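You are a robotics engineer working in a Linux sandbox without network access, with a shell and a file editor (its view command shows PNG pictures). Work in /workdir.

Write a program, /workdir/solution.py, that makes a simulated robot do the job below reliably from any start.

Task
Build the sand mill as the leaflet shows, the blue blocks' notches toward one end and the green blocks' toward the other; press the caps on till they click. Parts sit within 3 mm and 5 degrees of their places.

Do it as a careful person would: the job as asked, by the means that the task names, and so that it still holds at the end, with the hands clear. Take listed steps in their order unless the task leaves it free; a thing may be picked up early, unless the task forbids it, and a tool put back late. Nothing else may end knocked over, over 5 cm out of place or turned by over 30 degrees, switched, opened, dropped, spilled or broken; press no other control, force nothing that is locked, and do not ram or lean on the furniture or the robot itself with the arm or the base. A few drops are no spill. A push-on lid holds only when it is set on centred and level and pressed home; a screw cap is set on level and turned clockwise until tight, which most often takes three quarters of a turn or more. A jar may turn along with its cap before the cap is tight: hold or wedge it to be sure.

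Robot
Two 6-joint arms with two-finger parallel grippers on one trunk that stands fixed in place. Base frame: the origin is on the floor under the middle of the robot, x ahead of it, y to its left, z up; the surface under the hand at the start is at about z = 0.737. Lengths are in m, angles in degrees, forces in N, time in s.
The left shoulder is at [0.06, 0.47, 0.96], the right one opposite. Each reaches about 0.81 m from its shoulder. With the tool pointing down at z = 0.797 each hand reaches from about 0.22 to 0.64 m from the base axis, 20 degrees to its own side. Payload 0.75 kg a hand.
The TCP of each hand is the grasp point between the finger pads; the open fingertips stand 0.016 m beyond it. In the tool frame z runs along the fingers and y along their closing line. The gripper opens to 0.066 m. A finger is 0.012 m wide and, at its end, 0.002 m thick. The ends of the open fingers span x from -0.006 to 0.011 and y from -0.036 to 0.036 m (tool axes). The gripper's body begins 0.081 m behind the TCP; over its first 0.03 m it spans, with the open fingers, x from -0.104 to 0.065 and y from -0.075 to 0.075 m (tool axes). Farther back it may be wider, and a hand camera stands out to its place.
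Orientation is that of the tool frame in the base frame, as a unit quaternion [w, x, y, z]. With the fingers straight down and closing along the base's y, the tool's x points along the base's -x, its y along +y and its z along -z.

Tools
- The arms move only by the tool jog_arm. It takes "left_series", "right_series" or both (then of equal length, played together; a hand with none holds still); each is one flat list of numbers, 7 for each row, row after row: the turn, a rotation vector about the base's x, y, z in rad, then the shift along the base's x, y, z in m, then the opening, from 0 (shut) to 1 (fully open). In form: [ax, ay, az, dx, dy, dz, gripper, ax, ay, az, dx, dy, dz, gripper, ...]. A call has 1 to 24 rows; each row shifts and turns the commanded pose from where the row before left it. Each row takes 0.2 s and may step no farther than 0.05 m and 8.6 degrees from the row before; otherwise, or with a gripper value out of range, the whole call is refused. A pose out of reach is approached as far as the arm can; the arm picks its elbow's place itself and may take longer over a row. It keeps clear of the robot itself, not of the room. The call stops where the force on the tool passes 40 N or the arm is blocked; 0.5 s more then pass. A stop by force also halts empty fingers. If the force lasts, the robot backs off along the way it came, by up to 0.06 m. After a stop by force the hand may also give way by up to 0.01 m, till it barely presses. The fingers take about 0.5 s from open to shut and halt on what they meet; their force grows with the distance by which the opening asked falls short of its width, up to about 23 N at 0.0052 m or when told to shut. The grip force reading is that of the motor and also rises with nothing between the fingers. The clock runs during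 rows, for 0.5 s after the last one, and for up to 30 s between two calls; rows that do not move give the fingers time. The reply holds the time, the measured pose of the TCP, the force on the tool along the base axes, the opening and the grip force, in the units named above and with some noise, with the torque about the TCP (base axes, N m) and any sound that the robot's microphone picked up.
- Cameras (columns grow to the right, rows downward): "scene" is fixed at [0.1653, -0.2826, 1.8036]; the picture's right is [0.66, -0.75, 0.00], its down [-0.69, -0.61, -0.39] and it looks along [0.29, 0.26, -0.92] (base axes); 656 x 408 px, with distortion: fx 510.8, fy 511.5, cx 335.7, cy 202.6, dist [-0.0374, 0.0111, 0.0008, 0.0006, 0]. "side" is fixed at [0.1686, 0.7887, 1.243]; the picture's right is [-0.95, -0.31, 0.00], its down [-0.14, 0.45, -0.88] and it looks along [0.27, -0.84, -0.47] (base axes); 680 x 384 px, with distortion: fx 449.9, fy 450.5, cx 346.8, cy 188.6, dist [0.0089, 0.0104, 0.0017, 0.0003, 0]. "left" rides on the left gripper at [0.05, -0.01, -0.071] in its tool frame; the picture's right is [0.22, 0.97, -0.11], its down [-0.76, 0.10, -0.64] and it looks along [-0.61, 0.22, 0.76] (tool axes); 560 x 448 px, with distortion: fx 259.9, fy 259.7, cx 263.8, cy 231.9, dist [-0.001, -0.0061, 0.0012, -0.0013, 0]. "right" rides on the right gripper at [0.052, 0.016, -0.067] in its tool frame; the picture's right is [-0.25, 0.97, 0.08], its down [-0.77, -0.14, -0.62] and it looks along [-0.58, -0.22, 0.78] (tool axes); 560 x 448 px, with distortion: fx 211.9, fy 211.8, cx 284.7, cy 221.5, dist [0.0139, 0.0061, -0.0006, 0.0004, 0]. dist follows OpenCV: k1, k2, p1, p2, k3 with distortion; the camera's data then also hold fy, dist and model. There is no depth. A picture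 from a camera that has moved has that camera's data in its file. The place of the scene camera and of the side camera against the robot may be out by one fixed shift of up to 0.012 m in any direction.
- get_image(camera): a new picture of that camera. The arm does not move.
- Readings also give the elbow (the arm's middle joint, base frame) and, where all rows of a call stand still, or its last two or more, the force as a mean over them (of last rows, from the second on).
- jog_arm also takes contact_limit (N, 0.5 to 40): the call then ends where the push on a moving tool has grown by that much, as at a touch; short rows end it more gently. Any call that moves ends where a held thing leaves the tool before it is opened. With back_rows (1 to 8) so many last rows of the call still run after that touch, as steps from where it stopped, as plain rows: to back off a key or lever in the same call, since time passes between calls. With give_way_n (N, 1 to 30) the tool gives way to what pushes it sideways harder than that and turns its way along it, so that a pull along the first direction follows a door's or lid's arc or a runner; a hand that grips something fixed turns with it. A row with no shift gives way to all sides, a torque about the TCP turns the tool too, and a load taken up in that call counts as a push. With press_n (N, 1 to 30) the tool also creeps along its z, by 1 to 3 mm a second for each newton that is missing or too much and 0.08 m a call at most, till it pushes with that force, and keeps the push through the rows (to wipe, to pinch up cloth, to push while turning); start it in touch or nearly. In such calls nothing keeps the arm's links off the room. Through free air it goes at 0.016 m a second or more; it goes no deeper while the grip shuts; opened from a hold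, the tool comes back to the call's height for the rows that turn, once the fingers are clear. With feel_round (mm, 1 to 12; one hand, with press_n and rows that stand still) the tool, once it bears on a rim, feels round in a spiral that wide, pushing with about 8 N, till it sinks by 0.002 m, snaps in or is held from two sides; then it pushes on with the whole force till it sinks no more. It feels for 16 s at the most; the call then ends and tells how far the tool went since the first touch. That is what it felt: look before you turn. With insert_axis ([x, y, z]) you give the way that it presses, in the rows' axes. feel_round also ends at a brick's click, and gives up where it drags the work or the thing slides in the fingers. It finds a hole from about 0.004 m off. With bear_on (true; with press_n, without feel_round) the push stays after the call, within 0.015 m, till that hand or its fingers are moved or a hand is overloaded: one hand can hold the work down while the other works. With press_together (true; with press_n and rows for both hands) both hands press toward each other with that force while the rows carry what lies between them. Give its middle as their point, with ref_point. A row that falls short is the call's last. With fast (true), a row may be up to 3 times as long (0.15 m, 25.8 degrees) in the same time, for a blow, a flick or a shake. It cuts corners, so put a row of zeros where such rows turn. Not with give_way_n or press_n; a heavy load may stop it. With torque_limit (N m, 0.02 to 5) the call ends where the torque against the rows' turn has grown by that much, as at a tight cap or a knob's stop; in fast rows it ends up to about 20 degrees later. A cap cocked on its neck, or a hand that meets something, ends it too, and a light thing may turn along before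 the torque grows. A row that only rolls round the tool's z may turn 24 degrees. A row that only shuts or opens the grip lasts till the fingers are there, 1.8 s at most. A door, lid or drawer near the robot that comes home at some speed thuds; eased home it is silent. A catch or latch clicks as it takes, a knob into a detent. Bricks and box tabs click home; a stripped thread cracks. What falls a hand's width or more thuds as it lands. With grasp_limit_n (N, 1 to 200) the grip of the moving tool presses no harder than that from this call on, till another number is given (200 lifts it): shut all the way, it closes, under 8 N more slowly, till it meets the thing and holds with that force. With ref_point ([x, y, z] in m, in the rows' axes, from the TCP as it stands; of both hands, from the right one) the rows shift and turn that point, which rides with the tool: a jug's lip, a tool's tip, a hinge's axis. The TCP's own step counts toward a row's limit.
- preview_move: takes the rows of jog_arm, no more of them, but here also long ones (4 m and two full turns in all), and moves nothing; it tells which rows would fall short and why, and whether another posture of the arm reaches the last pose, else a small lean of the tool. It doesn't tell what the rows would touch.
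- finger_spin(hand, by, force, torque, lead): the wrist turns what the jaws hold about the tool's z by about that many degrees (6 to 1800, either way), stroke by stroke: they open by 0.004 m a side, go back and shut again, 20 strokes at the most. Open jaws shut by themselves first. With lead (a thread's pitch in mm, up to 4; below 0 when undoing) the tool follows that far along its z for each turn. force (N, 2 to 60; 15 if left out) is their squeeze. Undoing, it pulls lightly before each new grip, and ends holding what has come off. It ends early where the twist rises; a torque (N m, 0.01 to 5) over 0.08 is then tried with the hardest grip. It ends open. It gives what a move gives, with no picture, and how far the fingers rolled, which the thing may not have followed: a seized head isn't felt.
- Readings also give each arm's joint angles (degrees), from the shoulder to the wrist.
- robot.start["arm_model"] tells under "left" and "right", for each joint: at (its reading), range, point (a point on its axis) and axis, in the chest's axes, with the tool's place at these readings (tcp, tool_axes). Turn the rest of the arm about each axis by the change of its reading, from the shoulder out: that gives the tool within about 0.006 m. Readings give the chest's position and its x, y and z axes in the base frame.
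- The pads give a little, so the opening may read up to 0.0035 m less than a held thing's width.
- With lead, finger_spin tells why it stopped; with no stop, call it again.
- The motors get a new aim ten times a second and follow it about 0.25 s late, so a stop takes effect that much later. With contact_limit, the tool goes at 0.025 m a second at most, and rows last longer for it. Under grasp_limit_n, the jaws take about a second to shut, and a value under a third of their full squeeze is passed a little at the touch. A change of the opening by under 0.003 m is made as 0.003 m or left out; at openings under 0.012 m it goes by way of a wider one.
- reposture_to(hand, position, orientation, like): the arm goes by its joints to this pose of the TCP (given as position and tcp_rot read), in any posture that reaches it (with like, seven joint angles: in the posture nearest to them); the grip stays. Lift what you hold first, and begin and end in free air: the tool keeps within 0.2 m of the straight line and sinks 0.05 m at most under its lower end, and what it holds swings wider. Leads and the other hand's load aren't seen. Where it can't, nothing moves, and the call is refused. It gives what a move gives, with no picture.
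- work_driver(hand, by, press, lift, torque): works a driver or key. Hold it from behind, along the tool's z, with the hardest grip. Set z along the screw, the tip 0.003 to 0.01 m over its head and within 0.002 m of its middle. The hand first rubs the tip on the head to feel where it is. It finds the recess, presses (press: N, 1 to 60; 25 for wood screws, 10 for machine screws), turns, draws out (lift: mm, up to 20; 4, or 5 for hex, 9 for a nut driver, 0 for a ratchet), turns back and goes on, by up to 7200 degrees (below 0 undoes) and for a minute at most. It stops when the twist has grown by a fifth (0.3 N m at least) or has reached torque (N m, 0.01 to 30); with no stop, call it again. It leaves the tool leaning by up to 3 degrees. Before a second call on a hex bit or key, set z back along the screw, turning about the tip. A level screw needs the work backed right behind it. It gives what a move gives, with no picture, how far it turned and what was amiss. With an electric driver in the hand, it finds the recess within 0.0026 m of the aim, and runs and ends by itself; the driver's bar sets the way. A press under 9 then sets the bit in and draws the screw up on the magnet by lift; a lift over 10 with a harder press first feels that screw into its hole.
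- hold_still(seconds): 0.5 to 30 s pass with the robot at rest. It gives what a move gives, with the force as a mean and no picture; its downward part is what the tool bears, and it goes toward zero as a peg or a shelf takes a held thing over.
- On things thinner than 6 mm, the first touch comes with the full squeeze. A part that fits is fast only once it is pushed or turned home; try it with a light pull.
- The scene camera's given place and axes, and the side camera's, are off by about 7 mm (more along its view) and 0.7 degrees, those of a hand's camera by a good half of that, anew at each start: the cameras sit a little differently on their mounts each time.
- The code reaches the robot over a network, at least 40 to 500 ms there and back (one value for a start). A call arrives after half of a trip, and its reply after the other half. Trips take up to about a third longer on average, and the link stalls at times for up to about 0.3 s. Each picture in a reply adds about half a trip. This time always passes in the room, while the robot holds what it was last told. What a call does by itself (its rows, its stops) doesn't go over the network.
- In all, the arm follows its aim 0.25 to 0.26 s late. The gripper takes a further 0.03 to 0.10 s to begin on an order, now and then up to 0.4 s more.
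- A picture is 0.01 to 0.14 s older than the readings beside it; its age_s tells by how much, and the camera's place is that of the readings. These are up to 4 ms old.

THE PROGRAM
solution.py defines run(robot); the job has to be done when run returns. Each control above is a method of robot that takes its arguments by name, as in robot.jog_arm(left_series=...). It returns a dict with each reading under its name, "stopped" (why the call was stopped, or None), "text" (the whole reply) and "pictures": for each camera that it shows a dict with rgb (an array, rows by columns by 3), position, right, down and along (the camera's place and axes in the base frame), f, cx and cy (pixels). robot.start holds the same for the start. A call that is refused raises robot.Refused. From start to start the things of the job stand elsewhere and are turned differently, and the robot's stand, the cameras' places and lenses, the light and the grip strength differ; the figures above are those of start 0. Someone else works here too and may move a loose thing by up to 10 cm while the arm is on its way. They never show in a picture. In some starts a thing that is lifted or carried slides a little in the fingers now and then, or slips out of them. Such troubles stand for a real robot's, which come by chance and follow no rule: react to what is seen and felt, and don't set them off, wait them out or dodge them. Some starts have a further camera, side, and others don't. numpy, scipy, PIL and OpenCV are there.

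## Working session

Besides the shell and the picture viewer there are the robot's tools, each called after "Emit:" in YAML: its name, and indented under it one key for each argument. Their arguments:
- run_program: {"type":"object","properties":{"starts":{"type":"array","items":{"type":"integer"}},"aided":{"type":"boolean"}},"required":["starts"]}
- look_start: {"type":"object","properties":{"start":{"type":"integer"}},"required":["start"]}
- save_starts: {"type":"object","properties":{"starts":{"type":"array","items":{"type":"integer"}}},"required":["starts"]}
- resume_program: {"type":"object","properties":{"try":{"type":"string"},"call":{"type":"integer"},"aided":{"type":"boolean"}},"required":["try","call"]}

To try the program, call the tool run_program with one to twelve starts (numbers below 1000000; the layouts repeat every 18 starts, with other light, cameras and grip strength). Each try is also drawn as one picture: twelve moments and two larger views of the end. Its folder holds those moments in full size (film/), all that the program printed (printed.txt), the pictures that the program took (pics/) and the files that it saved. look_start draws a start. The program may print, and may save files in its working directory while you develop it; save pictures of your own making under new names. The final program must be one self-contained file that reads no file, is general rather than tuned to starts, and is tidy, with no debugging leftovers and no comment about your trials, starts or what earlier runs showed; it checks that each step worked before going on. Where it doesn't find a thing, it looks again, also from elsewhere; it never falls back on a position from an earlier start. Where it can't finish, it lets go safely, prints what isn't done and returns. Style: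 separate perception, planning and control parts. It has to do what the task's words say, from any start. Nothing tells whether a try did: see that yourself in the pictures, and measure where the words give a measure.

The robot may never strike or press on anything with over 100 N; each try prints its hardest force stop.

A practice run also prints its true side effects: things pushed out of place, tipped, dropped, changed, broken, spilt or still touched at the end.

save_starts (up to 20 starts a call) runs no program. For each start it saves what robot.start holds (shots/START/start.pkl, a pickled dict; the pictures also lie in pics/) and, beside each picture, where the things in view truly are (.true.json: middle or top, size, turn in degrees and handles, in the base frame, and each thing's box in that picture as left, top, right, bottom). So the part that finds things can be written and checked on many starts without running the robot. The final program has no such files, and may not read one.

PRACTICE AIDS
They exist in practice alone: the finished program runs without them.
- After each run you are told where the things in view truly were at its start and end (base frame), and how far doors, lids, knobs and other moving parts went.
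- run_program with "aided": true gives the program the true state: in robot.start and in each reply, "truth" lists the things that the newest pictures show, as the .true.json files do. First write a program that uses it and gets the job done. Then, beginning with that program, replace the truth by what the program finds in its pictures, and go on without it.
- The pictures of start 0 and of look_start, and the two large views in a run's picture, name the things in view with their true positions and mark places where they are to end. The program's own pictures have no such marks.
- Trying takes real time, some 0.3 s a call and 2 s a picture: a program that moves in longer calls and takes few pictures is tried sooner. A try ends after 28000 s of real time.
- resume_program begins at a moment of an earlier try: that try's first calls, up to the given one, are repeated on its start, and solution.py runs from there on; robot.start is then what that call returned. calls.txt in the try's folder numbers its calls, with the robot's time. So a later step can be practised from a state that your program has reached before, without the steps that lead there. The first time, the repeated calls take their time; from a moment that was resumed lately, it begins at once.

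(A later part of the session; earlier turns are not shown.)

```bash
cd /workdir && ls && ls runs && ls runs/010_start1 && wc -l src/* dev/* && cat dev/hooks.py dev/build.py dev/load.py dev/exp_survey.py dev/t_survey.py
```

```text
dev
old
out
pics
runs
shots
solution.py
src
start0
002_start0
004_start0
005_start2
006_start16
008_start0
008_start18
009_start0
010_start1
010_start10
010_start13
010_start14
010_start5
010_start9
calls.txt
film
film.png
pics
printed.txt
solution.py
   210 src/10_geometry.py
    94 src/20_shapes.py
    91 src/22_kinds.py
    48 src/25_colours.py
   256 src/30_views.py
   114 src/40_kinematics.py
   237 src/45_world.py
   104 src/60_control.py
    38 dev/armerr.py
    44 dev/armerr2.py
    36 dev/boot.py
     7 dev/build.py
    18 dev/cam.py
    27 dev/col2.py
    28 dev/colours.py
    31 dev/common.py
    41 dev/exp_fric.py
    42 dev/exp_fric2.py
    25 dev/exp_survey.py
    42 dev/fit_fingers.py
    21 dev/fit_hand.py
    42 dev/fit_parts.py
    24 dev/fit_parts2.py
    37 dev/fit_parts3.py
    19 dev/fp0.py
    16 dev/fric.py
    30 dev/hooks.py
    49 dev/kin0.py
    22 dev/lib0.py
    11 dev/load.py
    12 dev/mont.py
    51 dev/pshapes.py
    31 dev/t_survey.py
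  1898 total


# ---- development recorder ----
import pickle as _pk, time as _time, traceback as _tb
class _Rec:
    def __init__(s, robot):
        s.r=robot; s.start=robot.start; s.Refused=robot.Refused; s.log=[]; s.n=0; s.clock=0
    def __getattr__(s, name):
        def call(**kw):
            try: o=getattr(s.r,name)(**kw)
            except s.Refused as e:
                s.log.append((name,kw,str(e))); print('REFUSED',name,e); raise
            s.n+=1; s.clock=o.get('clock',s.clock)
            k=dict(o)
            if 'pictures' in o: k['pictures']={c:{**p,'rgb':None} for c,p in o['pictures'].items()}
            s.log.append((name,kw,k))
            if name!='get_image':
                odd=[l for l in o['text'].split('\n') if l and not l.startswith(('clock','left_','right_','chest','left joints','right joints','hardest','stops so far'))]
                if odd: print('   ##',s.n,odd)
            return o
        return call
_run=run
def run(robot):
    global REC
    REC=_Rec(robot)
    try: _run(REC)
    except Exception: _tb.print_exc(file=__import__('sys').stdout)
    finally:
        if not hasattr(robot,'replay'): _pk.dump((robot.start,REC.log,BUILD),open('rec.pkl','wb'))
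        print('cpu',round(_time.process_time()),'pics',sum(l[0]=='get_image' for l in REC.log))
import sys,glob,time,os
# build.py [final] [extra files...]
a=sys.argv[1:]; s=''.join(open(f).read() for f in sorted(glob.glob('/workdir/src/*.py')))
if a[:1]!=['final']:
    tag=time.strftime('%d%H%M%S'); s+=''.join(open('/workdir/dev/'+f+'.py').read() for f in a+['hooks'])+f'BUILD="{tag}"\n'
    os.makedirs('/workdir/old/builds',exist_ok=True); open(f'/workdir/old/builds/{tag}.py','w').write(s)
open('/workdir/solution.py','w').write(s); compile(s,'solution.py','exec'); print(len(s.splitlines()),'lines')
import sys,os,json,pickle,glob,time
for f in sorted(glob.glob('/workdir/src/*.py'))+['/workdir/dev/common.py']: exec(compile(open(f).read(),f,'exec'))
np.set_printoptions(precision=2,suppress=True,linewidth=170); U=np.r_[[1/DEG]*3,[1000]*3]
KN={'mill base':BASE,'blue side block':BLUE_BLOCK,'green side block':GREEN_BLOCK,'post cap':CAP,'mill bridge':BRIDGE,'sand hopper':HOPPER,'red paddle wheel':RED_WHEEL,'yellow paddle wheel':YELLOW_WHEEL,'wheel rest':WHEEL_REST}
def record(d):
    start,log,build=pickle.load(open(d+'/rec.pkl','rb'))
    F=sorted((f for f in glob.glob(d+'/pics/*.png') if '/000_' not in f),key=lambda f:int(os.path.basename(f).split('_')[0])); k=0
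    for name,kw,o in log:
        if name=='get_image': o['pictures'][kw['camera']]['file']=F[k]; k+=1
    return start,log,build
def pic(p): return {**p,'rgb':cv2.imread(p['file'])[:,:,::-1]}

LOOKOUTS = np.array([
    # the camera's x and y, those of what it looks at, its roll; y toward the arm's own side
    (0.36, 0.22, 0.42, 0.00, 0), (0.27, 0.20, 0.50, 0.02, -35), (0.45, 0.26, 0.36, 0.04, 35),
    (0.44, 0.28, 0.58, 0.12, 20), (0.40, 0.42, 0.56, 0.44, -20), (0.33, 0.44, 0.38, 0.30, 0)])
def lookout(arm,k):
    x,y,tx,ty,roll=LOOKOUTS[k]
    return arm.solve(arm.aim_camera(np.array([x,y*arm.side,1.08]),np.array([tx,ty*arm.side,0.76]),roll*DEG*arm.side))
def run(robot):
    np.set_printoptions(precision=2,suppress=True,linewidth=170); U=np.r_[[1/DEG]*3,[1000]*3]
    arms=[Arm(h,robot.start) for h in HANDS]; D=[Drive(robot,a) for a in arms]
    park=lambda a:np.array([-10*a.side,-20,100,0,85,0])*DEG
    for d in D: d.follow([d.arm.angles-np.array([0,8,0,0,0,0])*DEG,park(d.arm)])
    for c in robot.start['pictures']:
        if c not in HANDS: robot.get_image(camera=c)
    for d in D:
        a=d.arm
        for k in range(6):
            q=lookout(a,k)
            if np.isnan(q).any(): print('skip',k); continue
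            d.follow([q],learn=0.2); robot.get_image(camera=a.name)
            if k in(0,3):
                n=robot.n; T=a.tool(q); ok=d.settle(T,T[:3,3]-0.05*UP,np.array([.8*DEG,.8*DEG,.5*DEG,.6*MM,.6*MM,2*MM]),15); print(robot.n-n,end=' ')
        for g in(0.044,0.022): d.grip(g); robot.get_image(camera=a.name)
        d.opening=0.066; d.follow([park(a)])
exec(open('/workdir/dev/load.py').read())
ims=[]
for d in sys.argv[1:]:
    start,log,_=record(d); W=World(start); shots=[]; s=int(d.split('start')[-1]); t0=time.time()
    for name,kw,o in log:
        if name=='get_image': shots.append((kw['camera'],pic(o['pictures'][kw['camera']]),last))
        else: last=o
    for a in W.arms:
        m0=a.mount; r=calibrate_mount(a,[(p,o[a.name+'_grip_width']) for c,p,o in shots if c==a.name][-3:]); print(a.name,round(r,2),twist_between(m0,a.mount)*U)
    V=[]
    for c,p,o in shots:
        for a in W.arms: a.read(o)
        if min(a.opening for a in W.arms)>0.06: V.append(W.view(c,p))
    t1=time.time(); W.register(V); t2=time.time(); print('reg',W.scale,W.level.values*1000); W.calibrate(V)
    for k in KINDS: W.discover(k,V)
    t3=time.time(); W.calibrate(V); t4=time.time()
    T=truth(s); print(s,'t',np.diff([t0,t1,t2,t3,t4]),'scale',round(W.scale,4),round(true_scale(T),4),'z',(W.level.values-true_table(T))*1000,len(W.parts))
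    E=[]
    for t in T:
        if t['name'] in KN:
            P=W.of_kind(KN[t['name']]); p=min(P,key=lambda p:norm(p.middle-t['centre'])) if P else None
            if p is None or norm(p.middle-t['centre'])>0.03: print('MISSING',t['name'],t['centre']); continue
            E.append(np.r_[t['centre'][:2],(p.middle-t['centre'])[:2]*1000,0 if p.kind is CAP else wrap(heading(p.frame)/DEG-t['yaw'],180)])
    E=np.array(E); A=np.vstack([np.c_[np.ones(len(E)),0*E[:,0],-E[:,1],E[:,0]],np.c_[0*E[:,0],np.ones(len(E)),E[:,0],E[:,1]]]); b=np.r_[E[:,2],E[:,3]]; x=np.linalg.lstsq(A,b,rcond=None)[0]
    print('  gauge',x,'max res',abs(A@x-b).max().round(1),'yaw',E[:,4].round(1))
    R=np.array([twist_between(v.arm.tool(v.angles)@v.arm.mount,v.frame)*U for v in V if v.arm]); print('  slack',np.sqrt((R**2).mean(0)))
    tm=TableMap(W.level.values[0],V,W.parts); im=cv2.applyColorMap((tm.heights[::-1,::-1]*900).astype(np.uint8),cv2.COLORMAP_JET); im[tm.inland[::-1,::-1]>0]=255
    for p in W.parts:
        c=((p.place(p.shape.skin)[:,:2]-tm.CORNER)/tm.CELL+.5).astype(int); im[109-c[:,0],199-c[:,1]]=0
    ims.append(im)
mont(ims,3,'/workdir/out/a.png',2.5)
```

```bash
cd /workdir && cat src/00* src/10_geometry.py src/20_shapes.py src/22_kinds.py
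```

```text
import copy
import functools
import itertools

import cv2
import numpy as np
from scipy import ndimage
from scipy.spatial import ConvexHull
from scipy.spatial.transform import Rotation

MM = 0.001
DEG = np.pi / 180
UP = np.array([0.0, 0.0, 1.0])
HANDS = ("left", "right")


# =====================================================================================
# Geometry: poses are 4 x 4 matrices; a twist is a turn and a shift in the base's axes
# =====================================================================================

def pose(rotation=None, position=(0.0, 0.0, 0.0)):
    rotation = np.eye(3) if rotation is None else np.asarray(rotation)
    position = np.asarray(position, float)
    result = np.zeros(np.broadcast_shapes(rotation.shape[:-2], position.shape[:-1]) + (4, 4))
    result[..., :3, :3], result[..., :3, 3], result[..., 3, 3] = rotation, position, 1.0
    return result


def turn(axis, angle):
    """Rotation matrices about the x (0), y (1) or z (2) axis."""
    angle = np.asarray(angle, float)
    i, j = (axis + 1) % 3, (axis + 2) % 3
    result = np.zeros(angle.shape + (3, 3))
    result[..., axis, axis] = 1.0
    result[..., i, i] = result[..., j, j] = np.cos(angle)
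    result[..., j, i] = np.sin(angle)
    result[..., i, j] = -np.sin(angle)
    return result


def inverse(frame):
    back = np.swapaxes(frame[..., :3, :3], -1, -2)
    return pose(back, -np.einsum("...ij,...j->...i", back, frame[..., :3, 3]))


def carry(frame, points):
    """Points given in a frame (or a stack of frames), in the frame's parent."""
    return points @ np.swapaxes(frame[..., :3, :3], -1, -2) + frame[..., None, :3, 3]


def shifted(frame, offset):
    return pose(frame[..., :3, :3], frame[..., :3, 3] + offset)


def twisted(frame, twist):
    return pose(Rotation.from_rotvec(twist[..., :3]).as_matrix() @ frame[..., :3, :3],
                frame[..., :3, 3] + twist[..., 3:])


def twist_between(start, end):
    relative = end[..., :3, :3] @ np.swapaxes(start[..., :3, :3], -1, -2)
    return np.concatenate([Rotation.from_matrix(relative).as_rotvec(),
                           end[..., :3, 3] - start[..., :3, 3]], axis=-1)


def norm(vectors):
    return np.linalg.norm(vectors, axis=-1)


def unit(vectors):
    return vectors / np.maximum(norm(vectors)[..., None], 1e-12)


def heading(frame):
    return np.arctan2(frame[..., 1, 0], frame[..., 0, 0])


def wrap(angle, period=2 * np.pi):
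    return (angle + period / 2) % period - period / 2


class Solid:
    """A convex piece of one paint, given by its corners in mm."""

    def __init__(self, corners, paint):
        points = np.asarray(corners, float) * MM
        hull = ConvexHull(points)
        self.paint = paint
        self.corners = points[hull.vertices]
        self.planes = hull.equations[np.unique(hull.equations.round(6), axis=0, return_index=True)[1]]
        self.low, self.high = points.min(0), points.max(0)
        self.centre = (self.low + self.high) / 2
        self.radius = norm(points - self.centre).max()
        facet, side = np.nonzero(hull.neighbors > np.arange(len(hull.simplices))[:, None])
        normals = hull.equations[np.stack([facet, hull.neighbors[facet, side]], 1), :3]
        ends = np.stack([hull.simplices[facet, (side + k) % 3] for k in (1, 2)], 1)
        bent = np.sum(normals[:, 0] * normals[:, 1], 1) < 0.99999
        self.edges, self.edge_normals = points[ends[bent]], normals[bent]

    def hit(self, origin, rays):
        """Where unit rays enter the solid: their indices, distances and the faces' normals."""
        to_centre = self.centre - origin
        near = np.nonzero(to_centre @ to_centre - (rays @ to_centre) ** 2 < self.radius ** 2)[0]
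        slope = rays[near] @ self.planes[:, :3].T
        slope[slope == 0] = 1e-12
        crossing = -(self.planes[:, :3] @ origin + self.planes[:, 3]) / slope
        entries = np.where(slope < 0, crossing, -np.inf)
        entry = entries.max(1)
        met = (entry > 0) & (entry < np.where(slope > 0, crossing, np.inf).min(1))
        return near[met], entry[met], self.planes[entries[met].argmax(1), :3]


def box(xs, ys, zs, paint):
    return Solid(list(itertools.product(xs, ys, zs)), paint)


def prism(outline, ys, paint):
    return Solid([(x, y, z) for x, z in outline for y in ys], paint)


def lathe(profile, paint, at=(0, 0, 0), axis=2, sides=24):
    """A turned piece from (radius, height) pairs."""
    angles = np.arange(sides) * 2 * np.pi / sides
    points = np.array([(r * np.cos(a), r * np.sin(a), h) for r, h in profile for a in angles])
    return Solid(np.roll(points, axis - 2, axis=1) + at, paint)


class Shape:
    """Solids that make up one rigid thing."""

    CELL = 2 * MM
    RANGE = 50 * MM

    def __init__(self, solids, spacing=7 * MM):
        self.solids, self.spacing = solids, spacing
        self.corners = np.vstack([solid.corners for solid in solids])
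        self.low, self.high = self.corners.min(0), self.corners.max(0)
        self.centre = (self.low + self.high) / 2

    def field(self):
        """A grid of the distances to the surface, negative inside, good up to RANGE."""
        ticks = [np.arange(low - self.RANGE, high + self.RANGE + self.CELL, self.CELL, dtype=np.float32)
                 for low, high in zip(self.low, self.high)]
        x, y, z = axes = np.meshgrid(*ticks, indexing="ij", sparse=True)
        field = np.full([len(tick) for tick in ticks], self.RANGE, np.float32)
        for solid in self.solids:
            beyond = np.sqrt(sum(np.maximum(np.maximum(low - axis, axis - high), 0) ** 2
                                 for axis, low, high in zip(axes, solid.low.tolist(), solid.high.tolist())))
            faces = functools.reduce(np.maximum, (a * x + b * y + (c * z + d) for a, b, c, d in solid.planes.tolist()))
            field = np.minimum(field, np.where(faces > 0, np.maximum(faces, beyond), faces))
        return field

    def distance(self, points):
        cells = ((points - (self.low - self.RANGE)) / self.CELL + 0.5).astype(int)
        return self.field.take(np.ravel_multi_index(np.moveaxis(cells, -1, 0), self.field.shape, mode="clip"))

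    def skin(self):
        """Points spread over the surface, corners and edges first."""
        edges = np.vstack([solid.edges for solid in self.solids])
        faces = np.argwhere(abs(self.field) <= self.CELL / 2) * self.CELL + self.low - self.RANGE
        points = np.vstack([self.corners, np.linspace(edges[:, 0], edges[:, 1], 30).reshape(-1, 3), faces])
        points = points[self.distance(points) > -self.CELL]
        return points[np.unique(np.floor(points / self.spacing), axis=0, return_index=True)[1]]


class Numbers:
    """Numbers that a fit may change."""

    def __init__(self, *values):
        self.values = np.array(values, float)
        self.freedom = len(values)

    def nudge(self, step):
        self.values = self.values + step


class Posed:
    """Something with a pose that a fit may change."""

    freedom = 6

    def __init__(self, frame):
        self.frame = frame

    def nudge(self, step):
        self.frame = twisted(self.frame, step)


class Body(Posed):
    """A shape at a pose, in a size that it may share with others."""

    def __init__(self, shape, frame, size=Numbers(1.0)):
        super().__init__(frame)
        self.shape, self.size = shape, size

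    @property
    def scale(self):
        return self.size.values[0]

    @property
    def middle(self):
        return self.place(self.shape.centre[None])[0]

    def place(self, points):
        return carry(self.frame, points * self.scale)

    def distance(self, points):
        return self.scale * self.shape.distance((points - self.frame[:3, 3]) @ (self.frame[:3, :3] / self.scale))


# =====================================================================================
# Models: the parts of the kit at their nominal size, and the robot's hand (mm)
# =====================================================================================

BLUE, GREEN, PURPLE, RED, YELLOW, ORANGE, WHITE, WOOD, BROWN, BLACK, HOLE, TABLE, OTHER = range(13)
SIGNS = (-1, 1)
POST_X, POST_Y, POST_TOP = 46, 36, 191.5
PLATE_TOP, BLUE_HEIGHT, GREEN_HEIGHT, BRIDGE_HEIGHT = 10, 52, 78, 36
NOTCH_X, NOTCH_DEPTH, AXLE_RADIUS, SPIGOT = 16, 12, 4, 10
POSTS = [(a * POST_X, b * POST_Y) for a in SIGNS for b in SIGNS]


def hole(x, y, height):
    return lathe([(5.6, -0.02), (5.6, height + 0.02)], HOLE, (x, y, 0))


def base_shape():
    post = [(5, PLATE_TOP), (5, POST_TOP - 2.5), (3.6, POST_TOP)]
    return Shape([box((-100, 100), (-65, 65), (0, PLATE_TOP), WOOD)]
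                 + [lathe(post, WOOD, (x, y, 0), sides=16) for x, y in POSTS], 10 * MM)


def block_shape(height, paint):
    solids = [box((NOTCH_X - 4.6, NOTCH_X + 4.6), (-10, 10), (0, height - NOTCH_DEPTH), paint)]
    for sign in SIGNS:
        end, wall, mouth = sign * 62.5, NOTCH_X + sign * 4.6, NOTCH_X + sign * 7.6
        solids.append(prism([(end, 0), (end, height), (mouth, height), (wall, height - 3), (wall, 0)], (-10, 10), paint))
        solids.append(hole(sign * POST_X, 0, height))
    return Shape(solids)


def wheel_shape(radius, paint):
    solids = [lathe([(radius - 2, -14), (radius - 2, 14)], OTHER, axis=1)]
    for sign in SIGNS:
        solids += [lathe([(radius, sign * 14), (radius, sign * 18)], paint, axis=1, sides=48),
                   lathe([(9.2, sign * 18), (5.2, sign * 25)], WOOD, axis=1, sides=16),
                   lathe([(AXLE_RADIUS, sign * 25), (AXLE_RADIUS, sign * 48)], WOOD, axis=1, sides=16)]
    return Shape(solids)


def bridge_shape():
    solids = [hole(x, y, BRIDGE_HEIGHT) for x, y in POSTS]
    for sign in SIGNS:
        solids += [box((-62.5, 62.5), (sign * 26, sign * 46), (0, BRIDGE_HEIGHT), WHITE),
                   box((sign * 16, sign * 28), (-26, 26), (BRIDGE_HEIGHT - 10, BRIDGE_HEIGHT), WHITE)]
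    return Shape(solids)


def hopper_shape():
    solids = [box((-14, 14), (-24, 24), (0, SPIGOT), ORANGE)]
    rims = [(x - 4 * inner, 27.5 - 3 * inner, z) for x, z in ((21, SPIGOT), (48, 56.3)) for inner in (0, 1)]
    for sign in SIGNS:
        solids += [Solid([(either * x, sign * y, z) for x, y, z in rims for either in SIGNS], ORANGE),
                   Solid([(sign * x, either * y, z) for x, y, z in rims for either in SIGNS], ORANGE)]
    return Shape(solids)


def cap_shape():
    return Shape([lathe([(9, 0), (9, 12.5), (7, 16.3), (3.5, 18.2)], PURPLE)], 5 * MM)


def rest_shape():
    solids = [box((-90, 90), (-46, 46), (0, 8), BROWN)]
    for x, sign in itertools.product((-46, 50), SIGNS):
        ys = (sign * 30, sign * 42)
        solids += [box((x - 16, x - 4.6), ys, (8, 58), BROWN), box((x - 4.6, x + 4.6), ys, (8, 48), BROWN),
                   box((x + 4.6, x + 16), ys, (8, 58), BROWN)]
    return Shape(solids)


def finger_shape(sign):
    """In the tool's frame, when shut."""
    def piece(outline, outer, paint):
        return Solid([(x, sign * y, z) for x, z in outline for y in (0.1 * (15 - z), outer(z))], paint)

    return Shape([
        piece([(7.8, 16.05), (-1.9, 16.05), (18.3, -36), (-20.8, -36)], lambda z: 2.47 + 0.433 * (15 - z), BLACK),
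        piece([(18, -36), (26, -46), (26, -54), (17, -81), (-22, -81), (-28, -52), (-21, -36)],
              lambda z: 24.6 if z > -40 else 28, OTHER)], 5 * MM)


FINGERS = [finger_shape(sign) for sign in SIGNS]
PALM = Shape([
    Solid([(a * x, b * y, z) for x, y, z in ((19, 75, -81), (22, 75, -103), (24, 25, -81), (31, 25, -103))
           for a in SIGNS for b in SIGNS], OTHER),
    prism([(-93, -96), (-105, -116), (-66, -138), (-54, -116)], (-23, 23), OTHER),
    box((-66, -20), (-16, 16), (-132, -113), OTHER),
    box((-32, 32), (-32, 32), (-220, -103), OTHER)], 9 * MM)
CAMERA = Shape([box((-10, 10), (-10, 10), (-17, 2), OTHER)])
FOREARM = Shape([box((-28, 28), (-34, 34), (-30, 320), OTHER)], 25 * MM)
UPPER_ARM = Shape([prism([(-30, 0), (30, 0), (-30, 320), (80, 320)], (-36, 36), OTHER)], 40 * MM)
PINCH = np.array([3, 0, 10]) * MM


# =====================================================================================
# Models: how each kind of part may stand, be held and be seated
# =====================================================================================

class Grasp:
    """The fingers pinch a spot (mm) across the y of given axes, the tool pitched from their z toward their x."""

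    def __init__(self, spot, width, pitch, flipped, axes=np.eye(3), cost=0.0, exact=True):
        self.spot, self.width = np.array(spot) * MM, width * MM
        self.rotation = axes @ turn(1, (180 - pitch) * DEG) @ turn(2, np.pi * flipped)
        self.cost = cost + (pitch / 70) ** 2
        self.exact = exact    # firm and square enough to fit the part with

    def tool(self, scale):
        return pose(self.rotation, self.spot * scale - self.rotation @ PINCH)


def fan(spot, width, pitches, **details):
    return [Grasp(spot, width, pitch, flipped, **details) for pitch in pitches for flipped in (0, 1)]


def block_grasps(height):
    grasps = []
    for depth, shallow in ((16, 0.0), (8, 0.8)):
        grasps += fan((0, 0, height - depth), 20, (-45, -30, -15, 0, 15, 30, 45), cost=shallow)
        for sign, x in itertools.product(SIGNS, (32, 48)):
            pitches = sign * np.array([0, 15, 30, 40, 48, 56, 65])
            grasps += fan((-sign * x, 0, height - depth), 20, pitches, cost=shallow + (x / 45) ** 2)
    for sign, skew in itertools.product(SIGNS, (-30, -15, 15, 30)):
        grasps += fan((-sign * 48, 0, height - 14), 20 + abs(skew) / 4, (sign * 55, sign * 70),
                      axes=turn(2, skew * DEG), cost=3 + abs(skew) / 6, exact=False)
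    return grasps


def bridge_grasps():
    grasps = fan((0, POST_Y, 22), 20, (-20, -10, 0, 10, 20))
    for sign in SIGNS:
        grasps += fan((-sign * 42, POST_Y, 22), 20, sign * np.array([0, 15, 30, 45, 60]), cost=1.0)
    return grasps + fan((22, 0, 29), 12, (-30, -15, 0, 15, 30), axes=turn(2, np.pi / 2), cost=0.5)


def hopper_grasps():
    return (fan((0, 0, 42), 55, range(-45, 46, 15))
            + fan((0, 26, 42), 3, range(-45, 46, 15), cost=1.0))


def spins(axis, count):
    return pose(turn(axis, np.arange(count) * 2 * np.pi / count))


class Kind:
    """A kind of part. Symmetries map it onto itself; stances are the ways it rests over the table's origin."""

    def __init__(self, name, shape, paint, count, symmetries, grasps, height=0, tumbles=()):
        self.name, self.shape, self.paint, self.count = name, shape, paint, count
        self.symmetries, self.grasps = symmetries, grasps
        self.stances = [pose(None, height * MM * UP)]
        for axis, angle in tumbles:
            rotation = turn(axis, angle * DEG)
            self.stances.append(pose(rotation, -(shape.corners @ rotation[2]).min() * UP))


WHEEL_SPINS = (spins(1, 72)[:, None] @ spins(2, 2)).reshape(-1, 4, 4)
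BLOCK_TUMBLES = ((0, 90), (0, -90), (0, 180), (1, 90), (1, -90))
BASE = Kind("base", base_shape(), WOOD, 1, spins(2, 2), [
    grasp for x, y in POSTS[:2] for bearing in range(0, 360, 20)
    for grasp in fan((x, y, 45), 10, (45, 60), axes=turn(2, bearing * DEG))])
BLUE_BLOCK = Kind("blue block", block_shape(BLUE_HEIGHT, BLUE), BLUE, 2, spins(2, 1),
                  block_grasps(BLUE_HEIGHT), tumbles=BLOCK_TUMBLES)
GREEN_BLOCK = Kind("green block", block_shape(GREEN_HEIGHT, GREEN), GREEN, 2, spins(2, 1),
                   block_grasps(GREEN_HEIGHT), tumbles=BLOCK_TUMBLES)
RED_WHEEL = Kind("red wheel", wheel_shape(40, RED), RED, 1, WHEEL_SPINS,
                 fan((0, 0, 29), 36, (-25, 0, 25)), 52, ((0, 0), (0, 40)))
YELLOW_WHEEL = Kind("yellow wheel", wheel_shape(30, YELLOW), YELLOW, 1, WHEEL_SPINS,
                    fan((0, 0, 20), 36, (-25, 0, 25)), 52, ((0, 0), (0, 41)))
BRIDGE = Kind("bridge", bridge_shape(), WHITE, 1, spins(2, 2), bridge_grasps(), tumbles=((0, 90), (1, 90), (0, 180)))
CAP = Kind("cap", cap_shape(), PURPLE, 4, spins(2, 36), fan((0, 0, 9.5), 18, (0, 15, 30, 45, 60)),
           tumbles=((1, 90), (0, 180)))
HOPPER = Kind("hopper", hopper_shape(), ORANGE, 1, spins(2, 2), hopper_grasps(), tumbles=((0, 90), (1, 60), (0, 180)))
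WHEEL_REST = Kind("wheel rest", rest_shape(), BROWN, 1, spins(2, 1), [])
KINDS = (BASE, BLUE_BLOCK, GREEN_BLOCK, BRIDGE, HOPPER, RED_WHEEL, YELLOW_WHEEL, WHEEL_REST, CAP)


class Part(Body):
    """A part is in one of its stances on the table, at a seat (a pose in the mill's base), or held."""

    def __init__(self, kind, frame, size, stance=0):
        super().__init__(kind.shape, frame, size)
        self.kind, self.stance, self.seat = kind, stance, Nonecat: 'src/00*': No such file or directory
```

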